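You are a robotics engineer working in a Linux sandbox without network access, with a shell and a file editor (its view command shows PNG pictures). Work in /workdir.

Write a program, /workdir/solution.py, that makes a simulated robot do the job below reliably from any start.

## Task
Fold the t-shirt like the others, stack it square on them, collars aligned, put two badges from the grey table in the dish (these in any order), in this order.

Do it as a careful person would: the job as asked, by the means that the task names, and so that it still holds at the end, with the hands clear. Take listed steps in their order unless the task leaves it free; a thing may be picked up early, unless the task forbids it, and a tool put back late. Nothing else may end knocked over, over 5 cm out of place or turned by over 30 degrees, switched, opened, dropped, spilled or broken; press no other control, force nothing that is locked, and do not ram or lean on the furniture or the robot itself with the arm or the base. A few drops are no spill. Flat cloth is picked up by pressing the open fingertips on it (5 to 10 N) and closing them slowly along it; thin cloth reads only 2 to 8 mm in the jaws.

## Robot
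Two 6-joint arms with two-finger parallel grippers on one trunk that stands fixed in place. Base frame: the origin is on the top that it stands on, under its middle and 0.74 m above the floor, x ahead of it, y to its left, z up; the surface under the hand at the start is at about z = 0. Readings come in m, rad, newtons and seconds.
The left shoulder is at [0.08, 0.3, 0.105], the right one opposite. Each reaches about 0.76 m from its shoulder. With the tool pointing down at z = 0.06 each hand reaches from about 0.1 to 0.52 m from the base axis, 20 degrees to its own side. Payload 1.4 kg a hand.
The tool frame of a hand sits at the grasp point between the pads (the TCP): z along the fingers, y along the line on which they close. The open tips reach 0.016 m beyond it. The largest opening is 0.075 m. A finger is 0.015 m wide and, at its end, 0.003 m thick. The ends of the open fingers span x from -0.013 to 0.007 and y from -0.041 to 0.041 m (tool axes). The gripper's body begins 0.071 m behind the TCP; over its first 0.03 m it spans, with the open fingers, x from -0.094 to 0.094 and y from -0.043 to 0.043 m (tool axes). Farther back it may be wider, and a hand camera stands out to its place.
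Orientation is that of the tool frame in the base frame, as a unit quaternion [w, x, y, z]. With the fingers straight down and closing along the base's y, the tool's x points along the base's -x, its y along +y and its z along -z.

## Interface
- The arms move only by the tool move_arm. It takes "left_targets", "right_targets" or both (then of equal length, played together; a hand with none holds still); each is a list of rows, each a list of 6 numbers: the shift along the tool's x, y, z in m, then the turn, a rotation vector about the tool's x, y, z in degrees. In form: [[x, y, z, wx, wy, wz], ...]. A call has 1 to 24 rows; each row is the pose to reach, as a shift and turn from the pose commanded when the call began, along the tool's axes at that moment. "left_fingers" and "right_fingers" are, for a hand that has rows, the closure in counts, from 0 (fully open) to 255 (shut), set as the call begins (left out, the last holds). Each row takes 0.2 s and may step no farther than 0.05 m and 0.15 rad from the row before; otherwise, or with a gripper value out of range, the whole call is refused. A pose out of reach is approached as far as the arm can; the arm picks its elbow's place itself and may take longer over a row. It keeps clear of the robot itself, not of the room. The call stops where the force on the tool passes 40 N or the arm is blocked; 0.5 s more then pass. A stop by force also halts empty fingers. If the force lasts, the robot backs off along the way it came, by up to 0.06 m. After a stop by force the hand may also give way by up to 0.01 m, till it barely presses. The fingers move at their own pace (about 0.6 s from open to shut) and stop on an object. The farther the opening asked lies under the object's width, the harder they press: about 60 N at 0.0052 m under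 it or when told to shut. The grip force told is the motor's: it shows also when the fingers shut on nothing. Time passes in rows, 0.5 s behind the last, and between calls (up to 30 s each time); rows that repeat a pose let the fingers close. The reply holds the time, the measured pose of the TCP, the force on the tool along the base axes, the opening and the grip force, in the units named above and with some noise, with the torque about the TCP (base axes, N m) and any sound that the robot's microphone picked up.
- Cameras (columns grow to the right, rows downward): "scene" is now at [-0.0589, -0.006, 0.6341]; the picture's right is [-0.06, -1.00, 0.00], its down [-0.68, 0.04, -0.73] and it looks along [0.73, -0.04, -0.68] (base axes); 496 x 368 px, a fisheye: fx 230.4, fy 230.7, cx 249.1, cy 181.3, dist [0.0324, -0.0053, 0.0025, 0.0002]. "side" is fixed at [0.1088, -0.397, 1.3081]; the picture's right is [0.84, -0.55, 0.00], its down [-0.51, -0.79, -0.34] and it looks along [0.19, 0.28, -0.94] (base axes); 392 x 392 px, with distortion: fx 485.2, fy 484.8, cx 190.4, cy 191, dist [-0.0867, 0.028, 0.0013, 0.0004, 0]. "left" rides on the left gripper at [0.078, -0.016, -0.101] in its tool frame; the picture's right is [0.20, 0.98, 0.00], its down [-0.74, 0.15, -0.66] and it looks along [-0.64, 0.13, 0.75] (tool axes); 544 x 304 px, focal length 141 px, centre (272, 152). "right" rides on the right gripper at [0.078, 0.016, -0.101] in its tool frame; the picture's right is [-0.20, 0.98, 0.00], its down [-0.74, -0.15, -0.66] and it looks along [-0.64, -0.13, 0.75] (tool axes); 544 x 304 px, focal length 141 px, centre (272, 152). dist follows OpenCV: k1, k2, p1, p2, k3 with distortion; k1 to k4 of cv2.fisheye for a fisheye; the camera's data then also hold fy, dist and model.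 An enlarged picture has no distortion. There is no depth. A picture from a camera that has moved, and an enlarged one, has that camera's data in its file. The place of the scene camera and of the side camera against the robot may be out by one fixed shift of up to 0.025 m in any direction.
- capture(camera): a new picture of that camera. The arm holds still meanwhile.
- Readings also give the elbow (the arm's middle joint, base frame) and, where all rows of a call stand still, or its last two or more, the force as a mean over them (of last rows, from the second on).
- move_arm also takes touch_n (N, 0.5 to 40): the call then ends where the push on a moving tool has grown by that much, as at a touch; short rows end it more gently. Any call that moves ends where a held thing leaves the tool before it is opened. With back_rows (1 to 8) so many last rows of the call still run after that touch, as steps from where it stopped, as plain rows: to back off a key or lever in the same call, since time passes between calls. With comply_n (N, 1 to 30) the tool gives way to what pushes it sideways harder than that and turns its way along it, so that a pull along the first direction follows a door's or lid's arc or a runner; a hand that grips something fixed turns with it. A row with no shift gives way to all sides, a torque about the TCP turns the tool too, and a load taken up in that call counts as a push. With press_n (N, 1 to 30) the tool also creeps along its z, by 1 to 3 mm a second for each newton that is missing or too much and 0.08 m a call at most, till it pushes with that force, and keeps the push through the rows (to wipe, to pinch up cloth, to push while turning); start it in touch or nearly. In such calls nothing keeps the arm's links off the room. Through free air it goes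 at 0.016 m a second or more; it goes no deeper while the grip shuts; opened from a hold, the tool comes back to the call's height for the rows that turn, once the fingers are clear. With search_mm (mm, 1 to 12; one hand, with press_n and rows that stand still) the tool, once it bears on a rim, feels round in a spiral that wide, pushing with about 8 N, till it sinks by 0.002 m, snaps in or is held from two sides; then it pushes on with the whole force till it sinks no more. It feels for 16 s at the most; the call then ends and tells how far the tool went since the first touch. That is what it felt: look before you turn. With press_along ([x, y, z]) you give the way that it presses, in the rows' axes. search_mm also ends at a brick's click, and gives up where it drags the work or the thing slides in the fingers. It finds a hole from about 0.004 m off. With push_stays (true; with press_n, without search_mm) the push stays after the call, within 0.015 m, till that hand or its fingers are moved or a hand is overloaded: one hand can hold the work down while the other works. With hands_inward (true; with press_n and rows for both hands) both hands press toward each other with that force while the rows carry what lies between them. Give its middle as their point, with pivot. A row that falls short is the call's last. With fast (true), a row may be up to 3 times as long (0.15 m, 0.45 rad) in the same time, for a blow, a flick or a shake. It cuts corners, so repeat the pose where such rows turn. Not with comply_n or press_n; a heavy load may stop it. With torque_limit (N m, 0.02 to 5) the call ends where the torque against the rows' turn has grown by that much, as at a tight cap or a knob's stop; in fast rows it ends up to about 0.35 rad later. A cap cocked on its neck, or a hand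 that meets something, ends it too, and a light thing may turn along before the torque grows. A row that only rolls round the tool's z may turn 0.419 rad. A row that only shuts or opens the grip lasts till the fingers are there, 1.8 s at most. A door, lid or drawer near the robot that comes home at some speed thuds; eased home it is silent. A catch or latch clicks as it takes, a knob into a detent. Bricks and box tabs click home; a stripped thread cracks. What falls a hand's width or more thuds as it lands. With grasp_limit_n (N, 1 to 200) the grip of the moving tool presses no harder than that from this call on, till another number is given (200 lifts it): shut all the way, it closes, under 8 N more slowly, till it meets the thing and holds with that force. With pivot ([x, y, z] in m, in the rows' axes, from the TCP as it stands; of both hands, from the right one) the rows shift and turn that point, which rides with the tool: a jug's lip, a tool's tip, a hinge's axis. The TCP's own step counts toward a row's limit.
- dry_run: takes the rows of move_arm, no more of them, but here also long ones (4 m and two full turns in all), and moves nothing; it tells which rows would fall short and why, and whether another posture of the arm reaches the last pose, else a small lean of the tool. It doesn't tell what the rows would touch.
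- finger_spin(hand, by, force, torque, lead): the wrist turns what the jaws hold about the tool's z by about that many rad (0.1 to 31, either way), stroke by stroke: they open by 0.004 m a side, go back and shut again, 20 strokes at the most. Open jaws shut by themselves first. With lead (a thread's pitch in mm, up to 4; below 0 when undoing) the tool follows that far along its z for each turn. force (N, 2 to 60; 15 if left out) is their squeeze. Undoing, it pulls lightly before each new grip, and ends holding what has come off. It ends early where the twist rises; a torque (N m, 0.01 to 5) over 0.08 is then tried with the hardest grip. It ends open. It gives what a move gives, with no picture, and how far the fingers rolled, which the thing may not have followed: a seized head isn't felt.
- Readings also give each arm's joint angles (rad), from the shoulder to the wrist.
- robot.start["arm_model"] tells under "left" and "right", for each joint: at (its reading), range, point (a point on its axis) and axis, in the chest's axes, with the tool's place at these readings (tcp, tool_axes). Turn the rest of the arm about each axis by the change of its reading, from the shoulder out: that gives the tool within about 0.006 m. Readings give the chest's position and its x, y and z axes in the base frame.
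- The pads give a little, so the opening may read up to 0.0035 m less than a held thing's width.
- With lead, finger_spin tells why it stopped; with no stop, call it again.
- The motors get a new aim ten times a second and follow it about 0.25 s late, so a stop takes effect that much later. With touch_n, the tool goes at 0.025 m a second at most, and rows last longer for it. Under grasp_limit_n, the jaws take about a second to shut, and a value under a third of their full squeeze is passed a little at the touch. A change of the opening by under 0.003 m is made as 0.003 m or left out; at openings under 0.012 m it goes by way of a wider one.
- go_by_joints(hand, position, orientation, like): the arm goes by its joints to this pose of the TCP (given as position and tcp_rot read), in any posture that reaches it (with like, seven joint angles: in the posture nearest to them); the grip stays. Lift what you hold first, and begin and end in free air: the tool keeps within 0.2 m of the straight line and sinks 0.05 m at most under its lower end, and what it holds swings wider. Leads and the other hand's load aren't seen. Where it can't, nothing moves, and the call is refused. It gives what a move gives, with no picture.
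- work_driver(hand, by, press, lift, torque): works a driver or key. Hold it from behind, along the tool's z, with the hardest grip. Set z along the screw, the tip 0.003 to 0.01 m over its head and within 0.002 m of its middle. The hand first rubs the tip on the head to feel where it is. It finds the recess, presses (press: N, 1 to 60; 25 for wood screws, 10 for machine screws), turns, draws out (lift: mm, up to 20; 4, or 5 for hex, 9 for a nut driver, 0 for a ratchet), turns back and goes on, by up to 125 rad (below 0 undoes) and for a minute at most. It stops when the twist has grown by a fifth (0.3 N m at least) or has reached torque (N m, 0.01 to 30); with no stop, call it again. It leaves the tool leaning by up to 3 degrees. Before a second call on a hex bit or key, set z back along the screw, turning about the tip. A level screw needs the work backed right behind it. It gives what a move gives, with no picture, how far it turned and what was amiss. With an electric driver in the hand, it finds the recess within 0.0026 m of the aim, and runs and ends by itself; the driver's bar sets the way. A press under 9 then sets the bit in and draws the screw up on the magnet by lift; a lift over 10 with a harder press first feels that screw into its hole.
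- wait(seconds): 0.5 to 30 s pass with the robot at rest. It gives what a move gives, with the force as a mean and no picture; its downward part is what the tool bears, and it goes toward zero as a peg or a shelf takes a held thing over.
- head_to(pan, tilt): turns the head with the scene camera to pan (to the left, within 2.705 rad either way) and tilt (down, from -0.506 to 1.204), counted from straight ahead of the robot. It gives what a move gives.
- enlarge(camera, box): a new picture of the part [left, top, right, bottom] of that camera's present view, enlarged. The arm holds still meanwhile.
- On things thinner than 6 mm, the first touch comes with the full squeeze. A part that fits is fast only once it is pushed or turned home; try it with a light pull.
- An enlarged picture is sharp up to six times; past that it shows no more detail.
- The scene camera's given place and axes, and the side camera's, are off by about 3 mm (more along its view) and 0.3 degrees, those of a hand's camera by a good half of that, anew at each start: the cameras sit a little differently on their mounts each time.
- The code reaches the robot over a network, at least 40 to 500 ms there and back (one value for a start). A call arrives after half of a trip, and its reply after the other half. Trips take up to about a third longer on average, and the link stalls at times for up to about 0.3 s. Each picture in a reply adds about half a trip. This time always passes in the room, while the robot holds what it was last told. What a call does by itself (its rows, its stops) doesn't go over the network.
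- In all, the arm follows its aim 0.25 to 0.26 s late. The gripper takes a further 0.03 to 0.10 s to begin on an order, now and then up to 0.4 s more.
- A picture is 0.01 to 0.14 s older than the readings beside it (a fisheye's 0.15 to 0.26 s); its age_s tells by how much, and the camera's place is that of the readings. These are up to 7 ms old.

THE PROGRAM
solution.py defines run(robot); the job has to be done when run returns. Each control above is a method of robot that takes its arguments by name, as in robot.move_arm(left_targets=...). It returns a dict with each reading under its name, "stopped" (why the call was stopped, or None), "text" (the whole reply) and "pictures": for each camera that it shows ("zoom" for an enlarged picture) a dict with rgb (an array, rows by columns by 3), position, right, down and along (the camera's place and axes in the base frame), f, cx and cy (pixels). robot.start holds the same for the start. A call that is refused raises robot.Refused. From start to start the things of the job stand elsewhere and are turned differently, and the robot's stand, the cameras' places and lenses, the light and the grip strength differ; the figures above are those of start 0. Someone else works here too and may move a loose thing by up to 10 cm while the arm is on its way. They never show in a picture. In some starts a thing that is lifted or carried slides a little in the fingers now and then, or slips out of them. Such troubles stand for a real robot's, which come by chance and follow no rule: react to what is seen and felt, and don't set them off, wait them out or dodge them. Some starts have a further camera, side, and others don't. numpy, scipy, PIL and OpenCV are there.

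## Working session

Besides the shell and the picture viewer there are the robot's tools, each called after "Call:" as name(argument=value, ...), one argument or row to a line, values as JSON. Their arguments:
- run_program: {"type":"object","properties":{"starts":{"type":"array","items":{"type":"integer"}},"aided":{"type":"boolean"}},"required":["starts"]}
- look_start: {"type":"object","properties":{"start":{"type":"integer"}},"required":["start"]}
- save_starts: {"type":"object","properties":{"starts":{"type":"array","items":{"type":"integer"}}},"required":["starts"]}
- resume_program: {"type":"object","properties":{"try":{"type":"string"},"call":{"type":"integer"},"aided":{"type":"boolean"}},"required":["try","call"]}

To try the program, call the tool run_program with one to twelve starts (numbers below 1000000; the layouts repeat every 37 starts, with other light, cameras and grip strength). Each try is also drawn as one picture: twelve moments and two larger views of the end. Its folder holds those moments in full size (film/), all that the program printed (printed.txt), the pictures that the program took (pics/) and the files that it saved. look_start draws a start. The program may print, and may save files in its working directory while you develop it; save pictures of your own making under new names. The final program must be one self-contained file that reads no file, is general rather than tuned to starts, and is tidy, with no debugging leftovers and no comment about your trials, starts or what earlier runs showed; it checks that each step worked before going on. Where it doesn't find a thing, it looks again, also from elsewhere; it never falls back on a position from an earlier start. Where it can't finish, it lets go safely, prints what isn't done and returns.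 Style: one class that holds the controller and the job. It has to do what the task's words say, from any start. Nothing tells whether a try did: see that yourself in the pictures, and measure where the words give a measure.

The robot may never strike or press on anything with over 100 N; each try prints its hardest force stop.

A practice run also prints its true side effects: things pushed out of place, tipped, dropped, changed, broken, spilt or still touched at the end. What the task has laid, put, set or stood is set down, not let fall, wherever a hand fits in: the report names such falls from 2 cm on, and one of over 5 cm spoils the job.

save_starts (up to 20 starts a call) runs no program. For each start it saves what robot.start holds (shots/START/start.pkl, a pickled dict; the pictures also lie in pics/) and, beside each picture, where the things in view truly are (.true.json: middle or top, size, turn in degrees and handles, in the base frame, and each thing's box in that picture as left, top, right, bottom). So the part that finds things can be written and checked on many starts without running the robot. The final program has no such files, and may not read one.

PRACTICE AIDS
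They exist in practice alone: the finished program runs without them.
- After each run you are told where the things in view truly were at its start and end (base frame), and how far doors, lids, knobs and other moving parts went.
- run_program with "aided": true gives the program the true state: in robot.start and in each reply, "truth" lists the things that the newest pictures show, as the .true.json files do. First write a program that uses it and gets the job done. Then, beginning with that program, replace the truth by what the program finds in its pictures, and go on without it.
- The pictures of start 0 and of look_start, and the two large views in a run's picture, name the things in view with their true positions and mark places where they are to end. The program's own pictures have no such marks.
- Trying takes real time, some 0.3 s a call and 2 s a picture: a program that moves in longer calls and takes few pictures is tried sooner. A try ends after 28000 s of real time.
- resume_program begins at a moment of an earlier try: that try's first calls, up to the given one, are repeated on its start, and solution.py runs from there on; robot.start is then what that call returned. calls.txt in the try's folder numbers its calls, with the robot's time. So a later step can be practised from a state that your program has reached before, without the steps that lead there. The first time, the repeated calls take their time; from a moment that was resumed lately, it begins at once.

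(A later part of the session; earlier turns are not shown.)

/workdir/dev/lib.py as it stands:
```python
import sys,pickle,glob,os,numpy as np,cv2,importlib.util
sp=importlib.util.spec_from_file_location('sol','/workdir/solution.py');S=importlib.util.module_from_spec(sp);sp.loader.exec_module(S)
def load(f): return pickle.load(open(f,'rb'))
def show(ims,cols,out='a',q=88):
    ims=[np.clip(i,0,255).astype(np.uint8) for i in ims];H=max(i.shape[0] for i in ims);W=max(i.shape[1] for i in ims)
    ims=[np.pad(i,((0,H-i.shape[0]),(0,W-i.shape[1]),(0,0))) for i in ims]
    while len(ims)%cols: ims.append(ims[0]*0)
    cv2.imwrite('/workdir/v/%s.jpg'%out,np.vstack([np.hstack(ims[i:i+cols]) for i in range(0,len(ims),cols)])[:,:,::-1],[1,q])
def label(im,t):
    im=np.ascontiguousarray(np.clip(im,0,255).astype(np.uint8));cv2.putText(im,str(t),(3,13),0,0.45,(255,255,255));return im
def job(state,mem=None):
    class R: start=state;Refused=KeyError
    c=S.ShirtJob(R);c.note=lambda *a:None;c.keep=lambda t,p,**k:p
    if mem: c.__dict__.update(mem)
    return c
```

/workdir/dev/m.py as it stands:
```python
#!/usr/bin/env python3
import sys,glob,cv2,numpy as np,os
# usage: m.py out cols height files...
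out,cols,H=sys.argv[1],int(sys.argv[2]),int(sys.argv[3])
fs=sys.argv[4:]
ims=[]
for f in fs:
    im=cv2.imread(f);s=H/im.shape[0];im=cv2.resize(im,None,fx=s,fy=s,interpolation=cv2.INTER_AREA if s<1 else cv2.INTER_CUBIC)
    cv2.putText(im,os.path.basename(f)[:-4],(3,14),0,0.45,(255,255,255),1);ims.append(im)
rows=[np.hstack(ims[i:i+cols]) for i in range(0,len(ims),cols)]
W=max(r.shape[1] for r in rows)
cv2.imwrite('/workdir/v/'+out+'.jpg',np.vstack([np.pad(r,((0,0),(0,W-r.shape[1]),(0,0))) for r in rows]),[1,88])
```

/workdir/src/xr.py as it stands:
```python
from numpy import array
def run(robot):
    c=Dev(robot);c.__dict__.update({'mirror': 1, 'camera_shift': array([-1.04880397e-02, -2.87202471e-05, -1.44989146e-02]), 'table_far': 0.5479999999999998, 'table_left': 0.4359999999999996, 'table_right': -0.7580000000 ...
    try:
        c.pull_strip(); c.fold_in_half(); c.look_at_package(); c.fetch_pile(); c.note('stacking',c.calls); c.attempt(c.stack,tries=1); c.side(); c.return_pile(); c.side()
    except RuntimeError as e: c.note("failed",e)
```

```bash
cd /workdir/src; cat h_fold.py e_pile.py
```

```text
    # ---------------------------------------------------------------- folding

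    def swing(self, hand, pose, spot, goal, twist, lean):
        """The grip at a spot of the shirt's side, and the arc that turns it over to a goal."""
        side = SIDE[hand]
        spot, goal = on_table(pose, np.array([spot, goal]) * [1, side])
        hold = np.r_[spot, pose[2] - side * twist + np.pi / 2]
        point, rotation = self.table_grip(hand, hold, 0.0, hold[2] - np.pi / 2 - self.azimuth(hand, hold))
        shift, rise = at_height(goal - spot, 0.006), 0.012 + 0.3 * distance(spot, goal)
        return [self.reachable(hand, point + shift * (1 - np.cos(angle)) / 2 + rise * np.sin(angle) * Z,
                               about(heading(pose[2]), side * lean * angle / np.pi) @ rotation)
                for angle in np.linspace(0, np.pi, 7)]

    def turn_over(self, hand, pose, local, station):
        """Pinch the shirt's side at a station along it, or a little farther out, and turn it over the fold line.

        A sleeve keeps its distance from the hem's corner, so as not to drag that along.
        """
        corner = local[np.argmax(local @ [-1.5, 1])]
        for farther, twist, lean in itertools.product((0.0, 0.02, 0.04), (0.0, 0.45), (0.4, 0.1)):
            along = station + farther
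            spot = np.array([along, np.max(local[np.abs(local[:, 0] - along) < 0.006, 1], initial=0.1) - 0.011])
            across = min(2 * fold_line(along) + 0.008 - spot[1], spot[1] - 0.05)
            if along > 0.24:
                along = min(along, corner[0] + np.sqrt(max(distance(spot, corner) ** 2 - (across - corner[1]) ** 2, 0.04)))
            with contextlib.suppress(RuntimeError):
                arc = self.swing(hand, pose, spot, [along, across], twist, lean)
                if self.feasible({hand: self.route(hand, arc[0], height=0.12) + arc[1:]}):
                    self.note('turn', hand, spot, along, across, farther, twist, lean)
                    break
                self.note('no turn', farther, twist, lean, self.state['text'][-170:])
        else:
            raise RuntimeError("the hand cannot reach the shirt's side")
        self.pinch({hand: arc[0]}, opening=0.036)
        self.move({hand: arc[1:]}, speed=0.15)
        self.release([hand], back=0.025)

    def fold_sides(self, pose):
        """Turn the sleeves and the hem's corners of the flat shirt over, and then whatever still stands out."""
        sleeve, hem, waist = (0.26, 0.45), (-0.05, 0.09), (0.09, 0.26)
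        cloth = None
        for ((low, high), leeway), hand in itertools.product(
                ((sleeve, 0.012), (hem, 0.012), (sleeve, 0.035), (hem, 0.035), (waist, 0.033)), HANDS[::-1]):
            if cloth is None:
                cloth = in_frame(pose, GRID[self.look_at_shirt()["cloth"]])
                self.note('profile', [np.percentile(cloth[np.abs(cloth[:, 0] - u) < 0.01, 1], [1, 99]).round(3).tolist() for u in (0.05, 0.12, 0.2, 0.28, 0.36) if np.any(np.abs(cloth[:, 0] - u) < 0.01)], self.shirt(), self.calls)
            local = cloth * [1, SIDE[hand]]
            beyond = local[(local[:, 1] > fold_line(local[:, 0]) + leeway) & (local[:, 0] > low) & (local[:, 0] < high)]
            if len(beyond) > 40:
                station = (beyond[np.argmax(beyond @ [0.4, 1]), 0] - 0.004 if low > 0.2 else
                           beyond[:, 0].mean() if low > 0 else beyond[:, 0].min() + 0.035)
                self.turn_over(hand, pose, local, station)
                cloth = None

    def look_at_strip(self):
        """Pose (middle, yaw), length and width of the shirt with its sides folded."""
        middle, yaw, length, width = self.measure_folded(self.look_at_shirt(0.008)["cloth"])
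        self.note('strip', middle, yaw, length, width, self.calls)
        if length < 0.3 or width > 0.235:
            raise RuntimeError("the shirt does not lie as a strip")
        return np.r_[middle[:2], yaw], length, width

    def pull_strip(self):
        """Draw the strip toward the robot by its hem, if its shoulders hang over the table's edge."""
        strip, length, _ = self.look_at_strip()
        hem = on_table(strip, [0.012 - length / 2, 0])
        way = min(hem[0] + 0.425 - self.table_far, hem[0] - 0.095)
        if way > 0.02:
            self.pinch({"right": self.table_grip("right", np.r_[hem, strip[2]], 0.5)})
            self.move({"right": [self.shifted("right", 0.008 * Z - way * heading(strip[2]))]}, speed=0.1)
            self.release(["right"])

    def fold_in_half(self):
        """Lift the shoulders of the folded strip and lay them over its hem."""
        strip, length, width = self.look_at_strip()
        middle, yaw, along = at_height(strip, 0), strip[2], heading(strip[2])
        edge = middle + min(length / 2 - 0.018, (self.table_far - 0.018 - middle[0]) / along[0]) * along
        span = min(width, 0.19) - 0.035
        self.pinch(self.corner_grips(edge + (TIPS + 0.002) * Z, yaw, span, (0.7, 0.7)))
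        span += 0.008
        self.carry_cloth([self.corner_grips(edge + z * Z, yaw, span, (0.6, 0.6), forward)
                          for z, forward in ((0.12, 0.3), (0.25, 0.7))])
        lying = in_frame(strip, GRID[self.see_shirt(0.008)["cloth"]])
        hem = np.percentile(lying[:, 0], 0.5)
        aside = np.mean(np.percentile(lying[lying[:, 0] < hem + 0.07, 1], [2, 98]))
        self.note('hem', hem, aside)
        end = at_height(on_table(strip, [hem + length - 0.436, aside]), 0)
        self.carry_cloth([self.corner_grips(end + ahead * along + z * Z, yaw, span, (lean, lean), forward)
                          for ahead, z, lean, forward in ((0.17, 0.2, 0.5, 0.9), (0.07, 0.125, 0.45, 1.0), (0.0, 0.06, 0.4, 1.0))])
        self.release(back=0.03)

    def look_at_package(self):
        """Pose, length and width of the folded shirt and the pose of its print, if it is folded like the others."""
        view = self.look_at_shirt(0.012)
        middle, yaw, length, width = self.measure_folded(view["cloth"])
        pose, mark = np.r_[middle[:2], yaw], print_pose(view, view["cloth"])
        local = in_frame(pose, GRID[view["cloth"]])
        stations = np.arange(0.045 - length / 2, length / 2 - 0.01, 0.01)
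        sides = np.array([np.abs(np.percentile(local[np.abs(local[:, 0] - along) < 0.006, 1], [0, 100])) for along in stations])
        bulge = np.max(sides.max(0) - np.median(sides, axis=0))
        fill, (ahead, aside, skew) = area(view["cloth"]) / length / width, relative(pose, mark)
        self.note('package', pose, length, width, 'fill', fill, 'bulge', bulge, 'letters', ahead + length / 2, aside, skew, area(view["stripes"]), area(view["letters"]), self.shirt(), self.calls)
        if not (0.19 < length < 0.26 and 0.15 < width < 0.22 and fill > 0.85 and abs(aside) < 0.03 and bulge < 0.03):
            raise RuntimeError("the shirt is not folded neatly")
        return pose, length, width, mark

    def stack(self):
        """Lift the folded shirt by the corners of its fold and draw it onto the pile."""
        pose, length, width, mark = self.look_at_package()
        yaw, inset, span, leans = pose[2], 0.018, width - 0.036, (0.2, 0.7)
        edge = at_height(pose, 0) + (length / 2 - inset) * heading(yaw)
        self.pinch(self.corner_grips(edge + (TIPS + 0.002) * Z, yaw, span, leans), opening=0.05)
        span += 0.008
        self.carry_cloth([self.corner_grips(edge - back * heading(yaw) + z * Z, yaw, span, leans, forward)
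                          for back, z, forward in ((0.01, 0.1, 0.1), (0.06, 0.19, 0.3), (0.12, 0.3, 0.5))])
        self.keep('hang', self.close_up([[0.3, y, z] for y in (-0.2, 0.35) for z in (0, 0.4)]))

        def over_pile(ahead, z, forward):
            spot = at_height(self.pile, PILE[2] + z) + ahead * heading(self.pile[2])
            return self.corner_grips(spot, self.pile[2], span, leans, forward)

        near, far = -PILE[0] / 2 - PILE_MARGIN, length / 2 - inset - 0.016
        self.carry_cloth([over_pile(near - 0.015, 0.24, 0.5), over_pile(near - 0.015, 0.19, 0.4)])
        self.keep('hang', self.close_up([[0.3, y, z] for y in (0.0, 0.45) for z in (0, 0.35)]))
        self.stacked = True
        self.carry_cloth([over_pile(near + 0.06, 0.155, 0.3), over_pile(near + 0.14, 0.095, 0.1),
                          over_pile(far, TIPS + 0.008, 0.0)], speed=0.12)
        self.note('laid', self.info('left'), self.info('right'))
        self.release(back=0.02)
        self.check_stack(relative(mark, pose))

    def check_stack(self, middle):
        """See that the shirt, whose middle lies so against its print, is square on the pile, with nothing hanging down."""
        self.park()
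        picture = self.keep('stack', self.close_up(rectangle(self.pile, 0, 0.4, 0.4) + 0.05 * Z))
        size = (*PILE[:2], PILE[2] + PACKAGE_HEIGHT)
        bounds = box_shadow(picture["position"], self.pile, size, PILE_MARGIN + 0.02)
        stray = solid(colours(picture, level(0))["cloth"], 0.004) & ~bounds & (GRID[..., 0] < self.table_far + 0.08)
        mark = print_pose(colours(picture, level(size[2])), filled(rectangle(self.pile, 0, 0.3, 0.3)))
        self.pile_by_print = relative(mark, self.pile)
        offset = relative(self.pile, compose(mark, middle))
        self.note('stacked', area(stray), offset, self.pile, self.slabs(), self.shirt(), [t['centre'] for t in self.true('yellow t-shirt')])
        if area(stray) > 0.002 or np.any(np.abs(offset) > [0.04, 0.04, 0.3]):
            raise RuntimeError("the shirt does not lie square on the pile")

    def unstack(self):
        """Take the shirt off the pile again."""
        self.park()
        try:
            self.see_shirt(0.004)
        except RuntimeError:
            self.cloth_middle = self.pile[:2]
            self.pinch({"left": self.aimed("left", at_height(self.pile, PILE[2] + TIPS + 0.008))})
            self.move({"left": [self.aimed("left", at_height(self.pile, 0.42), 0.7)]})
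            self.let_go()
        else:
            self.draw_out(GRID[self.see_shirt(0.004)["cloth"]])
        self.stacked, self.pile_by_print = False, None

    # ---------------------------------------------------------------- the job

    def make_room(self):
        """Slide the pile aside if the spread shirt would reach it."""
        pile = self.look_at_pile()
        spread = morph(shirt_shape(np.array([self.hem_line() - 0.02, self.middle, 0.0])), cv2.MORPH_DILATE, 0.025)
        if area(spread & filled(rectangle(pile, pile[2], *np.add(PILE[:2], 2 * PILE_MARGIN)))) > 0.001:
            self.shift_pile(np.array([0.28, min(self.middle + 0.335, self.table_left - 0.19), 0.0]), [0.03, 0.02, 0.2])

    def fetch_pile(self):
        """Slide the pile to where both hands reach over it."""
        keep_off = morph(self.look_at_shirt(0.012)["cloth"], cv2.MORPH_DILATE, 0.02)
        self.shift_pile(np.array([0.365, np.clip(self.table_left - 0.235, 0.22, 0.27), 0.0]), [0.03, 0.03, 0.25], keep_off)

    def return_pile(self):
        if self.pile_home is not None:
            self.shift_pile(self.pile_home, [0.025, 0.025, 0.25])

    def attempt(self, step, *arguments, tries=3):
        """Carry out a step; after a failure let go and begin it again."""
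        for remaining in reversed(range(tries)):
            try:
                return step(*arguments)
            except RuntimeError as error:
                print(f"{step.__name__}: {error}")
                self.note('FAIL', step.__name__, error)
                self.let_go()
                if not remaining:
                    raise

    def fold_and_stack(self):
        if self.stacked:
            self.attempt(self.unstack)
        self.attempt(self.make_room)
        self.attempt(self.clear_table)
        pose = self.unfold()
        self.note('unfolded', self.calls)
        self.attempt(self.fold_sides, pose)
        self.attempt(self.pull_strip)
        self.attempt(self.fold_in_half, tries=2)
        self.look_at_package()
        self.attempt(self.fetch_pile)
        self.note('stacking', self.calls)
        self.attempt(self.stack, tries=2)

    def work(self):
        """Do the job, and tell what is left undone."""
        try:
            self.attempt(self.survey)
        except RuntimeError:
            print("Nothing is done: the table and the pile were not found.")
            return
        for step, undone in ((self.fold_and_stack, "the shirt is not folded and stacked"),
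                             (self.return_pile, "the pile is not back in its place"),
                             (self.return_dish, "the dish is not back in its place"),
                             (self.put_badges, "the two badges are not in the dish"),
                             (self.park, "the hands are not back at rest")):
            try:
                self.attempt(step, tries=self.tries if step == self.fold_and_stack else 3)
            except RuntimeError:
                print(f"Not done: {undone}.")

    # ---------------------------------------------------------------- the pile

    @staticmethod
    def strokes():
        """The arcs along which two fingertips can steer the pile, in the pile's own frame.

        Each has the fingers' (x, y, direction of push), the pile's poses on the way, and a cost.
        """
        contacts, courses, costs = [], [], []
        for side, slant, bend in itertools.product(range(4), np.arange(-4, 5) * 0.1,
                                                   (0, 0.8, -0.8, 1.8, -1.8, 3, -3, 5, -5, 7, -7)):
            normal, depth = side * np.pi / 2, PILE[side % 2] / 2 + PILE_MARGIN
            offset = -depth * np.tan(slant) - 0.006 * bend
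            if abs(offset) < 0.052:
                contact = np.clip(offset, -0.044, 0.044) * heading(normal + np.pi / 2) - (depth + 0.004) * heading(normal)
                turns = bend * 0.02 * np.arange(23)
                steps = 0.02 * np.exp(1j * (normal + slant + (turns[1:] + turns[:-1]) / 2))
                course = np.r_[0, np.cumsum(steps)]
                contacts.append([*contact[:2], normal])
                courses.append(np.c_[course.real, course.imag, turns])
                costs.append(slant ** 2 + 0.003 * bend ** 2)
        return np.array(contacts), np.array(courses), np.array(costs)

    def can_push(self, piles, contacts, blocked):
        """Along each course of the pile, up to where the table is free and the hand has room."""
        rim = np.array([[x, y, 0] for x in (-1, 0, 1) for y in (-1, 0, 1) if x or y])
        free = piles[..., 0] < self.table_far - 0.09
        for point in rim * (np.array(PILE) / 2 + PILE_MARGIN):
            column, row = np.moveaxis(cells(compose(piles, point)).astype(int), -1, 0)
            free &= ~blocked[np.clip(row, 0, len(MAP_X) - 1), np.clip(column, 0, len(MAP_Y) - 1)]
        free[..., :2] = True
        x, y, normal = np.moveaxis(compose(piles, compose(contacts, np.array([-0.044, 0, 0]))), -1, 0)
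        base = self.base("left")
        radius, azimuth = np.hypot(x - base[0], y - base[1]), np.arctan2(y - base[1], x - base[0])
        free &= y + 0.052 < self.table_left
        free &= (radius > 0.165) & (radius < 0.53) & (np.abs(wrap(normal - azimuth + np.pi)) < 1.93)
        free &= (x > 0.075) | (y > 0.45)
        return np.logical_and.accumulate(free, axis=-1)

    def plan_push(self, goal, slack, blocked, banned):
        """The first stroke (contact, course) of the shortest series that takes the pile to the goal."""
        contacts, courses, costs = self.strokes()
        states, firsts, spent = self.pile[None], None, np.zeros(1)
        for _ in range(6):
            piles = compose(states[:, None, None], courses)
            possible = self.can_push(piles, contacts[:, None], blocked)
            possible[..., 0] = False
            if firsts is None:
                possible[:, [any(np.allclose(contact, ban, atol=0.02) for ban in banned) for contact in contacts]] = False
            state, stroke, step = np.nonzero(possible)
            if not len(state):
                break
            states, spent = piles[possible], spent[state] + costs[stroke] + 0.02 * step
            firsts = np.c_[stroke, step] if firsts is None else firsts[state]
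            errors = np.c_[states[:, :2] - goal[:2], wrap(states[:, 2] - goal[2])]
            misses = np.linalg.norm(errors / slack, axis=1)
            if misses.min() < 0.7:
                stroke, step = firsts[np.argmin(np.where(misses < 0.7, misses + spent, np.inf))]
                return contacts[stroke], courses[stroke, :step + 1]
            order = np.argsort(np.linalg.norm(errors * [1, 1, 0.15], axis=1) + 0.03 * spent)[:40000]
            distinct = np.unique(np.round(states[order] / [0.03, 0.03, 0.25]), axis=0, return_index=True)[1]
            kept = order[np.sort(distinct)[:120]]
            states, firsts, spent = states[kept], firsts[kept], spent[kept]
        raise RuntimeError("no way was found to slide the pile")

    def push_pile(self, contact, course):
        """Push with both fingertips against one side, their straight edges ahead; False if the arm cannot."""
        places = compose(compose(self.pile, course), contact)
        places = places[np.unique(np.linspace(0, len(places) - 1, 7).astype(int))]

        def touching(place, back=0.0):
            forward, across = heading(place[2]), heading(place[2] + np.pi / 2)
            for lean in np.arange(0.1, -0.21, -0.05):
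                point, rotation = self.gripping("left", at_height(place, TIPS) - back * forward, across,
                                                lean * forward - Z, forward)
                if self.wall_gap("left", point, rotation) > 0.005 and self.off_base("left", point, rotation):
                    break
            return point + (0.04 * abs(rotation[2, 1]) + 0.008) * Z, rotation

        start, end = touching(places[0], 0.02), touching(places[-1], 0.015)
        above = self.shifted("left", 0.07 * Z, start)
        path = [touching(place) for place in places]
        if not self.feasible({"left": self.route("left", above) + [start] + path + [end]}):
            return False
        self.note('push', contact, course[-1], [self.wrist_angles('left', *path[k]).round(2).tolist() for k in (0, -1)])
        self.travel({"left": above}, opening=FULL_OPENING)
        self.move({"left": [start]}, speed=0.1)
        if self.position("left")[2] > start[0][2] + 0.012:
            self.move({"left": [above]})
            return True
        self.note(self.info('left'))
        self.move({"left": path}, speed=0.1)
        self.note(self.info('left'))
        self.pile = compose(self.pile, course[-1])
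        self.move({"left": [end, self.shifted("left", 0.08 * Z, end)]})
        return True

    def shift_pile(self, goal, slack, keep_off=None):
        """Bring the pile to within the slack (x, y, yaw) of a pose, looking after each stroke."""
        blocked = (GRID[..., 1] > self.table_left + 0.01) | (GRID[..., 0] < 0.0)
        blocked |= (GRID[..., 0] < 0.105) & (GRID[..., 1] < 0.41)
        if keep_off is not None:
            blocked |= keep_off
        for _ in range(9):
            pile = self.look_at_pile()
            if np.linalg.norm(np.r_[pile[:2] - goal[:2], wrap(pile[2] - goal[2])] / slack) < 1:
                return
            if self.pile_home is None:
                self.pile_home = pile
            banned = []
            while True:
                contact, course = self.plan_push(goal, slack, blocked, banned)
                if self.push_pile(contact, course):
                    break
                self.note('banned', contact)
                banned.append(contact)
        raise RuntimeError("the pile did not get to its place")
```

```bash
cd /workdir/src; cat d_things.py dev_tail.py; cat ../dev/seq.py ../dev/pick.py ../dev/res.py
```

```text
    # ---------------------------------------------------------------- the dish and the badges

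    def look_at_things(self):
        """Poses of the dish and of the badges on the table, and how many badges lie in the dish."""
        red = blue = np.zeros(GRID.shape[:2], bool)
        region = rectangle([0.29, self.table_right / 2 + 0.11], 0, 0.66, 0.26 - self.table_right)
        for right in (ASIDE, FRONT, ACROSS, BEHIND):
            self.park(FRONT, right)
            picture = self.keep('things', self.close_up(region))
            masks, camera = colours(picture, level(0)), picture["position"]
            red, blue = red | masks["red"], blue | masks["blue"]
            dishes = self.find_boxes(blue, camera, DISH)
            if dishes:
                self.dish_yaw = dishes[0][2] = self.dish_yaw + wrap(2 * (dishes[0][2] - self.dish_yaw)) / 2
                within = box_shadow(camera, dishes[0], DISH, -0.006)
                badges = self.find_boxes(red & ~within, camera, BADGE)
                marked = morph(red & within, cv2.MORPH_CLOSE, 0.012).sum() * CELL ** 2 / (BADGE[0] * BADGE[1])
                placed = int(marked > 0.4) + int(marked > 1.45)
                self.note('things', dishes[0], [b.round(3).tolist() for b in badges], marked, self.things())
                if len(badges) + placed >= 2:
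                    return dishes[0], [self.look_at_badge(badge) for badge in badges], placed
        raise RuntimeError("the dish and the two badges were not all found")

    def look_at_badge(self, badge):
        """The badge's pose from a closer picture, if that shows it."""
        picture = self.close_up(rectangle(badge, 0, 0.2, 0.2))
        found = self.find_boxes(colours(picture, level(0))["red"], picture["position"], BADGE)
        return next((pose for pose in found if distance(pose, badge) < 0.015), badge)

    def plan_carry(self, thing, goals, holds, others):
        """The right hand's poses to take a thing and to set it down at one of the goals, and its opening.

        A hold is (x, y, closing direction, opening, cost) in the thing's own frame. The fingers keep off the
        other things' (pose, size).
        """
        choices = []
        for goal, (*hold, opening, cost) in itertools.product(goals, holds):
            grips = [compose(place, np.array(hold)) for place in (thing, goal)]
            fingers = on_table(grips[0], [[opening / 2 + 0.004, 0], [-opening / 2 - 0.004, 0]])
            room = min([box_distance(pose, size, fingers).min() for pose, size in others], default=1.0)
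            for turn, tilt in itertools.product((0, np.pi), np.arange(-5, 6) * 0.125):
                poses = [(at_height(grip, TIPS), about(Z, grip[2] + turn - np.pi / 2) @ about(Y, tilt) @ DOWN)
                         for grip in grips]
                (first, first_margin), (last, last_margin) = (self.joints("right", *pose) for pose in poses)
                raised = min(self.joints("right", point + 0.04 * Z, rotation)[1] for point, rotation in poses)
                twist = wrap(goal[2] - thing[2]) - (last[0] - first[0]) - (first[5] - last[5])
                if (min(first_margin, last_margin, raised) > 0.08 and abs(twist) < 2
                        and all(self.off_base("right", *pose) for pose in poses)):
                    strain = abs(tilt) + 0.05 * (abs(first[5]) + abs(last[5]))
                    choices.append((cost + strain + 100 * max(0.018 - room, 0), *poses, opening))
        for _, take, put, opening in sorted(choices, key=lambda choice: choice[0])[:12]:
            if self.feasible({"right": self.route("right", take) + self.low_way(take, put, 0.04) + [put]}):
                return take, put, opening
        raise RuntimeError("the hand cannot reach the thing and its place")

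    def low_way(self, take, put, lift):
        """Poses round the right arm's base that keep a carried thing level, a little above the table."""
        ends = [np.r_[distance(point, self.base("right")), self.azimuth("right", point), point[2] + lift]
                for point, _ in (take, put)]
        rolls = [self.joints("right", *pose)[0] @ [1, 0, 0, 0, 0, -1] for pose in (take, put)]
        turn = Rotation.from_matrix(put[1] @ take[1].T).as_rotvec()[2]
        turn += 2 * np.pi * np.round((rolls[1] - rolls[0] - turn) / (2 * np.pi))
        return [(self.polar("right", *ends[0] + (ends[1] - ends[0]) * share), about(Z, turn * share) @ take[1])
                for share in np.linspace(0, 1, 5)]

    def lower(self, pose):
        """Bring the right hand down to a pose, stopping at a touch; whether it got there."""
        for rise, options in (0.03, {"speed": 0.15}), *[(0.0, {"speed": 0.04, "touch_n": 14})] * 2:
            try:
                self.move({"right": [self.shifted("right", rise * Z, pose)]}, **options)
            except RuntimeError:
                self.note('touched', self.info('right'))
            if self.position("right")[2] < pose[0][2] + 0.008:
                return True
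        return False

    def carry(self, take, put, opening, widths, floor=0.0):
        """Take a thing whose width lies between these two, and set it down; whether all went well."""
        dish = widths[0] < 0.01
        rise = 0.006 * dish - 0.003 * (not dish)
        self.travel({"right": self.shifted("right", 0.05 * Z, take)}, opening=opening, height=0.1)
        done = self.lower(self.shifted("right", rise * Z, take))
        if done:
            self.stay(["right"], 1, opening=0.0)
            self.note('took', self.info('right'))
            done = widths[0] < self.gap("right") < widths[1]
        if done:
            rise = self.position("right")[2] - TIPS
            try:
                self.move({"right": self.low_way(take, put, rise + (0.028 if dish else 0.04))}, speed=0.15)
                self.keep('carried', self.close_up(rectangle(put[0], 0, 0.3, 0.3)))
            except RuntimeError as error:
                self.note(error)
                done = False
            done = done and self.gap("right") > widths[0]
            self.lower(self.shifted("right", (rise + floor) * Z, put) if done else
                       self.reachable("right", at_height(self.position("right"), TIPS + rise), self.rotation("right")))
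            self.note('put', self.info('right'))
        self.stay(["right"], 1, opening=min(self.gap("right") + (0.025 if dish else 0.01), FULL_OPENING))
        self.move({"right": [self.shifted("right", 0.07 * Z)]}, speed=0.15)
        return done

    def carry_dish(self, dish, goal, badges):
        if self.dish_home is None:
            self.dish_home = dish
        holds = [(*(DISH[side % 2] / 2 - 0.005) * heading(side * np.pi / 2)[:2], side * np.pi / 2, 0.04, 0.15 * (1 - side % 2))
                 for side in range(4)]
        if self.carry(*self.plan_carry(dish, [goal], holds, [(badge, BADGE) for badge in badges]), (0.0003, 0.015)):
            self.dish_yaw = goal[2]

    def carry_badge(self, badge, goals, dish, badges, floor=0.0):
        holds = [(0, 0, np.pi / 2, FULL_OPENING, 0.0), (0, 0, 0.0, FULL_OPENING, 0.6)]
        holds += [(along, 0, np.pi / 2, 0.054, 0.2 + 10 * abs(along)) for along in (0, 0.012, -0.012)]
        others = [(dish, DISH)] + [(other, BADGE) for other in badges if other is not badge]
        self.carry(*self.plan_carry(badge, goals, holds, others), (0.025, 0.066), floor)

    def set_aside(self, badge, dish, badges, berth):
        """Move a badge to a free place, off the dish's berth too; False if it lies at the best one already."""
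        others = [(other, 0.065) for other in badges if other is not badge]
        spot = self.free_place(badge, BADGE, others + [(dish, 0.09), (berth, 0.09)])
        if distance(spot, badge) < 0.025:
            return False
        self.carry_badge(badge, [np.r_[spot, yaw] for yaw in (0, np.pi)], dish, badges)
        return True

    def free_place(self, thing, size, others):
        """The nearest spot beside the work area where a thing is clear of the others' (place, radius)."""
        spots = GRID[::3, ::3].reshape(-1, 2)
        x, y = spots.T
        radius = np.linalg.norm(spots - self.base("right")[:2], axis=1)
        free = (radius > 0.21) & (radius < 0.45) & (x > 0.0) & (x < self.table_far - 0.05)
        free &= y > self.table_right + 0.035 + 0.05 * size[0]
        for place, reach in others:
            free &= np.linalg.norm(spots - place[:2], axis=1) > reach + size[0] / 2
        intrusion = np.maximum(y + size[0] / 2 + 0.01 - (self.middle - WORK_WIDTH / 2), 0)
        return spots[np.argmin(np.where(free, np.linalg.norm(spots - thing[:2], axis=1) + 10 * intrusion, np.inf))]

    def in_the_way(self, thing, size):
        corners = rectangle(thing, thing[2], *size[:2])
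        return corners[:, 1].max() > self.middle - WORK_WIDTH / 2 + 0.02 and corners[:, 0].max() > 0.11

    def clear_table(self):
        """Set the dish and the badges aside where they are in the shirt's way."""
        for _ in range(9):
            dish, badges, _ = self.look_at_things()
            berth = self.free_place(np.array([0.2, dish[1]]), DISH, [])
            crowded = self.in_the_way(dish, DISH) and distance(dish, berth) > 0.03
            movers = [badge for badge in badges
                      if (distance(badge, berth) < 0.11 if crowded else self.in_the_way(badge, BADGE))]
            if not any(self.set_aside(badge, dish, badges, berth if crowded else dish) for badge in movers):
                if not crowded:
                    return
                self.carry_dish(dish, np.r_[berth, dish[2] - wrap(4 * dish[2]) / 4], badges)
        raise RuntimeError("the table could not be cleared")

    def return_dish(self):
        """Put the dish back where it stood."""
        for _ in range(6):
            dish, badges, _ = self.look_at_things()
            home = self.dish_home
            if home is None or distance(dish, home) < 0.02 and abs(wrap(dish[2] - home[2])) < 0.2:
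                self.dish_home = None
                return
            if not any(self.set_aside(badge, dish, badges, home) for badge in badges if distance(badge, home) < 0.1):
                self.carry_dish(dish, home, badges)
        raise RuntimeError("the dish did not get back to its place")

    def put_badges(self):
        """Set the badges in the dish, side by side."""
        for _ in range(8):
            dish, badges, placed = self.look_at_things()
            if not badges:
                return
            spot = dish[:2] + (-0.024 if placed else 0.024) * heading(dish[2])[:2]
            goals = [np.r_[spot, dish[2] + yaw] for yaw in (np.pi / 2, -np.pi / 2)]
            self.carry_badge(badges[0], goals, dish, badges, floor=0.006)
        raise RuntimeError("the badges did not get into the dish")

import time, pickle
class Dev(ShirtJob):
    def __init__(self,robot):
        super().__init__(robot);self.t0=time.time();self.n=0
        if 'left_position' not in self.state: self.call('wait',seconds=0.5)
        self.calls=0
    def call(self,control,**a):
        self.calls=getattr(self,'calls',0)+1
        return super().call(control,**a)
    def note(self,*a):
        a=[np.round(x,3).tolist() if isinstance(x,(np.ndarray,float,np.floating)) else x for x in a]
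        with open('log.txt','a') as f: print('[%5.0f|%5.0f|%3d]'%(self.state['time_s'],time.time()-self.t0,self.calls),*a,file=f)
    def info(self,h):
        s=self.state;r=self.real(h)
        return '%s p%s f%s gap%.4f'%(h[0],self.position(h).round(3).tolist(),s[r+'_force'],s[r+'_finger_gap'])
    def true(self,name): return [t for t in self.state.get('truth',[]) if t['name']==name]
    def memory(self): return {k:v for k,v in self.__dict__.items() if k not in('robot','state','t0','n','calls')}
    def keep(self,tag,pic,**extra):
        self.n+=1
        cv2.imwrite('k%02d_%s.jpg'%(self.n,tag),pic['rgb'][:,:,::-1],[1,92])
        pickle.dump((dict(pic),{k:v for k,v in self.state.items() if k!='pictures'},self.memory(),extra),open('k%02d_%s.pkl'%(self.n,tag),'wb'))
        return pic
    def side(self):
        try: self.keep('side',self.placed(self.call('capture',camera='side')['pictures']['side'],0))
        except RuntimeError: pass
    def slabs(self):
        T=sorted(self.true('folded yellow t-shirt'),key=lambda t:t['centre'][2]);m=self.mirror
        return [(t['centre'][0],m*t['centre'][1],round(m*float(wrap(np.radians(t['yaw']-90))),2)) for t in T]
    def shirt(self):
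        T=self.true('yellow t-shirt')
        return T and (np.array(T[0]['own_corners']+[T[0]['neck']])*[1,self.mirror,1]).round(2).tolist()
    def things(self):
        m=self.mirror
        return [(t['name'][0],t['centre'][0],m*t['centre'][1],t['centre'][2],round(m*float(wrap(np.radians(t['yaw']))),2)) for t in self.true('dish')+self.true('badge')]
#!/usr/bin/env python3
# seq.py out tag dirs... : top views of kept pictures, a row per try
from lib import *
out,tag=sys.argv[1:3];N=int(os.environ.get('N',8));Z=float(os.environ.get('Z',0.7));ims=[];F=int(os.environ.get('F',0))
for d in sys.argv[3:]:
    row=[]
    for f in sorted(glob.glob('/workdir/'+d+'/k*_%s.pkl'%tag),key=lambda f:int(os.path.basename(f)[1:].split('_')[0]))[F:][:N]:
        pic,st,mem,_=load(f);im=S.sample(pic,S.level(0.004)).astype(np.uint8)
        T=[t for t in st.get('truth',[]) if t['name']=='yellow t-shirt']
        im=np.ascontiguousarray(im[30:320,255:615]);im=cv2.resize(np.clip(im*(150/max(np.median(im),40)),0,255).astype(np.uint8),None,fx=Z,fy=Z,interpolation=cv2.INTER_AREA)
        if T:
            for k,p in enumerate(T[0]['own_corners']+[T[0]['neck']]):
                q=((S.cells(np.array(p)*[1,mem['mirror'],1])-[255,30])*Z).astype(int);cv2.putText(im,'0123n'[k],(q[0]-4,q[1]+4),0,0.4,(255,0,0),1)
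        row.append(label(im,d.split('start')[-1]+' '+os.path.basename(f)[:3]))
    if row: ims+=row+[row[0]*0]*(N-len(row))
show(ims,N,out)
#!/usr/bin/env python3
# pick.py out cols run start:k ... : large top views
from lib import *
out,N,run=sys.argv[1],int(sys.argv[2]),sys.argv[3];Z=float(os.environ.get('Z',1.6));ims=[]
for a in sys.argv[4:]:
    s,k=a.split(':');f=glob.glob('/workdir/runs/%s_start%s/k%02d_*.pkl'%(run,s,int(k)))[0]
    pic,st,mem,_=load(f)
    g=np.stack(np.meshgrid(np.arange(0.62,0.08,-0.002/Z),np.arange(mem['middle']+0.3,mem['middle']-0.3,-0.002/Z),indexing='ij'),-1)
    im=S.sample(pic,np.dstack([g,np.full(g.shape[:2],0.004)]));im=np.ascontiguousarray(np.clip(im*(150/max(np.median(im),40)),0,255).astype(np.uint8))
    px=lambda p:(int((mem['middle']+0.3-p[1])/0.002*Z),int((0.62-p[0])/0.002*Z))
    T=[t for t in st.get('truth',[]) if t['name']=='yellow t-shirt']
    if T:
        for k_,p in enumerate(T[0]['own_corners']+[T[0]['neck']]):
            q=px(np.array(p)*[1,mem['mirror'],1]);cv2.circle(im,q,3,(255,0,0),-1);cv2.putText(im,'0123n'[k_]+' %d'%(p[2]*1000),(q[0]+3,q[1]-3),0,0.4,(255,0,0),1)
    for x in np.arange(0.1,0.62,0.1): cv2.putText(im,'-%.1f'%x,(0,px([x,0])[1]+4),0,0.35,(0,0,0),1)
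    ims.append(label(im,a))
show(ims,N,out)
#!/usr/bin/env python3
# res.py run start k 'code' : build a solution that goes on from a kept moment
import sys,glob,pickle,subprocess,numpy as np
run,s,k,code=sys.argv[1:5]
mem=pickle.load(open(glob.glob('/workdir/runs/%s_start%s/k%02d_*.pkl'%(run,s,int(k)))[0],'rb'))[2]
mem={a:(b if not isinstance(b,np.generic) else b.item()) for a,b in mem.items() if a not in('overview','rounds','tries')}
open('/workdir/src/xr.py','w').write('from numpy import array\ndef run(robot):\n    c=Dev(robot);c.__dict__.update(%r);c.rounds=11;c.tries=1;c.scene()\n    try:\n%s\n    except RuntimeError as e: c.note("failed",e)\n'%(mem,'\n'.join('        '+l for l in code.split('\n'))))
subprocess.run(['/workdir/src/build.sh','xr.py'])
```

```bash
cd /workdir/runs; for s in 0 2 3 5 6 7 18 20 21 22 26 34; do echo "== $s: $(grep -E ' pair .* True| trouble|unfolded' 047_start$s/log.txt | sed -E 's/.*\] (hem|side|sleeves|new left|new right) True.*/\1/; s/.*trouble (.{0,30}).*/[\1]/; s/.*unfolded.*/OK/' | tr '\n' ',')"; grep -E "package|stacked|strip" 047_start$s/log.txt | cut -c1-200; done
```

```text
== 0: new left,side,new left,hem,OK,
[  282| 1315|183] strip [0.336, -0.012, 0.0] 0.06 0.404 0.182 183
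[  282| 1316|184] strip [0.336, -0.013, 0.0] 0.05 0.404 0.183 184
[  320| 1561|202] package [0.367, -0.012, 0.09] 0.216 0.197 fill 0.918 bulge 0.013 letters 0.112 0.007 -0.086 0.003 0.003 [[0.3, -0.02, 0.01], [0.33, 0.03, 0.01], [0.41, 0.04, 0.01], [0.37, -0.1, 0.01
[  352| 1601|222] package [0.367, -0.012, 0.09] 0.216 0.198 fill 0.918 bulge 0.013 letters 0.113 0.007 -0.082 0.003 0.003 [[0.3, -0.02, 0.01], [0.33, 0.03, 0.01], [0.41, 0.04, 0.01], [0.37, -0.1, 0.01
[  379| 1852|238] stacked 0.0 [0.004, 0.001, 0.117] [0.377, 0.283, 0.11] [(0.369, 0.281, 0.07), (0.366, 0.277, 0.1), (0.374, 0.284, 0.09)] [[0.3, 0.26, 0.08], [0.32, 0.32, 0.08], [0.4, 0.33, 0.07], [0
== 2: new left,new right,side,hem,[the arm fell short],side,side,hem,[the arm fell short],hem,[the arm fell short],hem,[the arm fell short],side,side,side,
== 3: new left,new right,new left,new right,sleeves,sleeves,sleeves,hem,side,hem,OK,
[  419| 2339|327] strip [0.35, -0.02, 0.0] 0.1 0.422 0.181 327
[  419| 2340|328] strip [0.35, -0.021, 0.0] 0.1 0.422 0.181 328
[  443| 2455|342] package [0.381, -0.033, -0.03] 0.225 0.193 fill 0.915 bulge 0.012 letters 0.131 -0.032 0.152 0.003 0.003 [[0.31, -0.06, 0.01], [0.32, -0.01, 0.01], [0.4, 0.02, 0.01], [0.44, -0.07, 0
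== 5: new left,hem,side,hem,side,new left,hem,new left,side,hem,OK,
[  437| 2249|296] strip [0.343, 0.075, 0.0] 0.01 0.414 0.183 296
[  452| 2298|306] strip [0.311, 0.078, 0.0] 0.02 0.417 0.182 306
[  490| 2480|328] package [0.346, 0.086, 0.0] 0.216 0.192 fill 0.91 bulge 0.016 letters 0.105 -0.011 0.056 0.003 0.003 [[0.27, 0.06, 0.02], [0.3, 0.12, 0.01], [0.36, 0.15, 0.01], [0.38, 0.03, 0.02], [
[  564| 2565|373] package [0.346, 0.085, 0.0] 0.216 0.19 fill 0.917 bulge 0.014 letters 0.105 -0.01 0.06 0.003 0.003 [[0.27, 0.06, 0.02], [0.3, 0.12, 0.01], [0.36, 0.15, 0.01], [0.38, 0.03, 0.02], [0.
[  593| 2703|389] stacked 0.0 [-0.007, -0.006, 0.026] [0.386, 0.285, -0.029] [(0.381, 0.286, -0.03), (0.377, 0.285, -0.02), (0.382, 0.286, -0.02)] [[0.29, 0.24, 0.08], [0.32, 0.33, 0.07], [0.38, 0.35,
== 6: new left,new right,hem,OK,
[  254| 1149|169] strip [0.302, -0.036, 0.0] -0.02 0.421 0.165 169
[  254| 1151|170] strip [0.302, -0.036, 0.0] -0.02 0.421 0.165 170
[  280| 1306|184] package [0.338, -0.04, -0.05] 0.215 0.185 fill 0.912 bulge 0.011 letters 0.115 -0.01 0.066 0.003 0.003 [[0.27, -0.06, 0.0], [0.28, 0.0, 0.01], [0.39, 0.04, 0.02], [0.39, -0.09, 0.02]
[  328| 1406|215] package [0.334, -0.04, -0.04] 0.221 0.186 fill 0.899 bulge 0.013 letters 0.121 -0.01 0.055 0.003 0.003 [[0.27, -0.06, 0.0], [0.28, 0.0, 0.01], [0.38, 0.04, 0.02], [0.39, -0.09, 0.02]
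== 7: new left,new right,new left,new right,hem,side,side,new left,new right,new left,new right,hem,
== 18: [the arm stopped: stopped in ro],new left,new right,side,side,new left,new right,new left,new right,new left,hem,side,
== 20: new left,new right,side,side,new left,new right,new left,hem,OK,
[  395| 2141|250] strip [0.305, -0.064, 0.0] -0.16 0.402 0.169 250
[  422| 2250|268] strip [0.285, -0.061, 0.0] -0.21 0.417 0.16 268
[  449| 2374|283] package [0.312, -0.097, -0.38] 0.225 0.176 fill 0.949 bulge 0.003 letters 0.111 0.006 0.006 0.003 0.003 [[0.24, -0.07, 0.01], [0.25, -0.06, 0.01], [0.35, -0.07, 0.01], [0.27, -0.12, 
[  586| 2538|369] package [0.312, -0.097, -0.36] 0.225 0.176 fill 0.948 bulge 0.003 letters 0.111 0.007 -0.006 0.003 0.003 [[0.24, -0.07, 0.01], [0.25, -0.06, 0.01], [0.35, -0.07, 0.01], [0.27, -0.12,
[  618| 2695|385] stacked 0.0 [-0.012, 0.013, -0.024] [0.349, 0.252, -0.108] [(0.342, 0.258, -0.12), (0.34, 0.258, -0.12), (0.344, 0.251, -0.12)] [[0.26, 0.27, 0.08], [0.26, 0.27, 0.07], [0.35, 0.28, 
== 21: new left,new right,new right,new left,hem,side,side,new left,new right,sleeves,hem,side,
== 22: new left,new right,new left,new right,sleeves,side,hem,OK,
[  419| 2134|240] strip [0.33, 0.06, 0.0] 0.05 0.416 0.166 240
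[  419| 2136|241] strip [0.33, 0.06, 0.0] 0.05 0.416 0.166 241
[  448| 2292|255] package [0.368, 0.06, 0.11] 0.227 0.183 fill 0.877 bulge 0.019 letters 0.119 -0.008 -0.04 0.003 0.003 [[0.3, 0.05, 0.01], [0.31, 0.07, 0.01], [0.38, 0.1, 0.01], [0.4, 0.05, 0.01], [0
== 26: new left,new left,new left,new right,hem,side,new left,new right,side,hem,OK,
[  430| 2533|304] strip [0.38, 0.075, 0.0] 0.07 0.41 0.188 304
[  430| 2534|305] strip [0.38, 0.075, 0.0] 0.06 0.41 0.188 305
[  455| 2632|319] package [0.417, 0.058, 0.0] 0.198 0.192 fill 0.971 bulge 0.012 letters 0.106 -0.014 -0.035 0.003 0.001 [[0.34, 0.09, 0.01], [0.35, 0.06, 0.01], [0.44, 0.02, 0.01], [0.45, 0.14, 0.02]
== 34: new left,new right,new left,hem,sleeves,sleeves,side,hem,OK,
[  298| 1758|223] strip [0.336, -0.025, 0.0] 0.05 0.424 0.175 223
[  298| 1759|224] strip [0.336, -0.025, 0.0] 0.05 0.424 0.175 224
[  322| 1896|238] package [0.372, -0.041, -0.04] 0.22 0.181 fill 0.922 bulge 0.015 letters 0.111 -0.022 0.124 0.003 0.002 [[0.29, -0.04, 0.01], [0.3, -0.0, 0.01], [0.36, 0.03, 0.01], [0.38, -0.09, 0.0
```

```bash
cd /workdir/dev; ls ../runs/047_start0/film ../runs/047_start0 | head -70 | tr '\n' ' '; python3 m.py a 3 520 ../runs/047_start{0,5,20}/k*_stack.jpg; N=13 Z=0.42 python3 seq.py b shirt runs/047_start{2,7,18,21,3,5,20,26}
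```

```text
../runs/047_start0: calls.txt film film.png k01_survey.jpg k01_survey.pkl k02_survey.jpg k02_survey.pkl k03_survey.jpg k03_survey.pkl k04_pile.jpg k04_pile.pkl k05_pile.jpg k05_pile.pkl k06_pile.jpg k06_pile.pkl k07_pile.jpg k07_pile.pkl k08_things.jpg k08_things.pkl k09_carried.jpg k09_carried.pkl k10_things.jpg k10_things.pkl k11_carried.jpg k11_carried.pkl k12_things.jpg k12_things.pkl k13_shirt.jpg k13_shirt.pkl k14_shirt.jpg k14_shirt.pkl k15_hang.jpg k15_hang.pkl k16_shirt.jpg k16_shirt.pkl k17_hang.jpg k17_hang.pkl k18_shirt.jpg k18_shirt.pkl k19_hang.jpg k19_hang.pkl k20_shirt.jpg k20_shirt.pkl k21_hang.jpg k21_hang.pkl k22_hang.jpg k22_hang.pkl k23_shirt.jpg k23_shirt.pkl k24_shirt.jpg k24_shirt.pkl k25_shirt.jpg k25_shirt.pkl k26_shirt.jpg k26_shirt.pkl k27_shirt.jpg k27_shirt.pkl k28_shirt.jpg k28_shirt.pkl k29_shirt.jpg k29_shirt.pkl k30_shirt.jpg k30_shirt.pkl k31_shirt.jpg k31_shirt.pkl k32_shirt.jpg k32_shirt.pkl k33_shirt.jpg k33_shirt.pkl 
```

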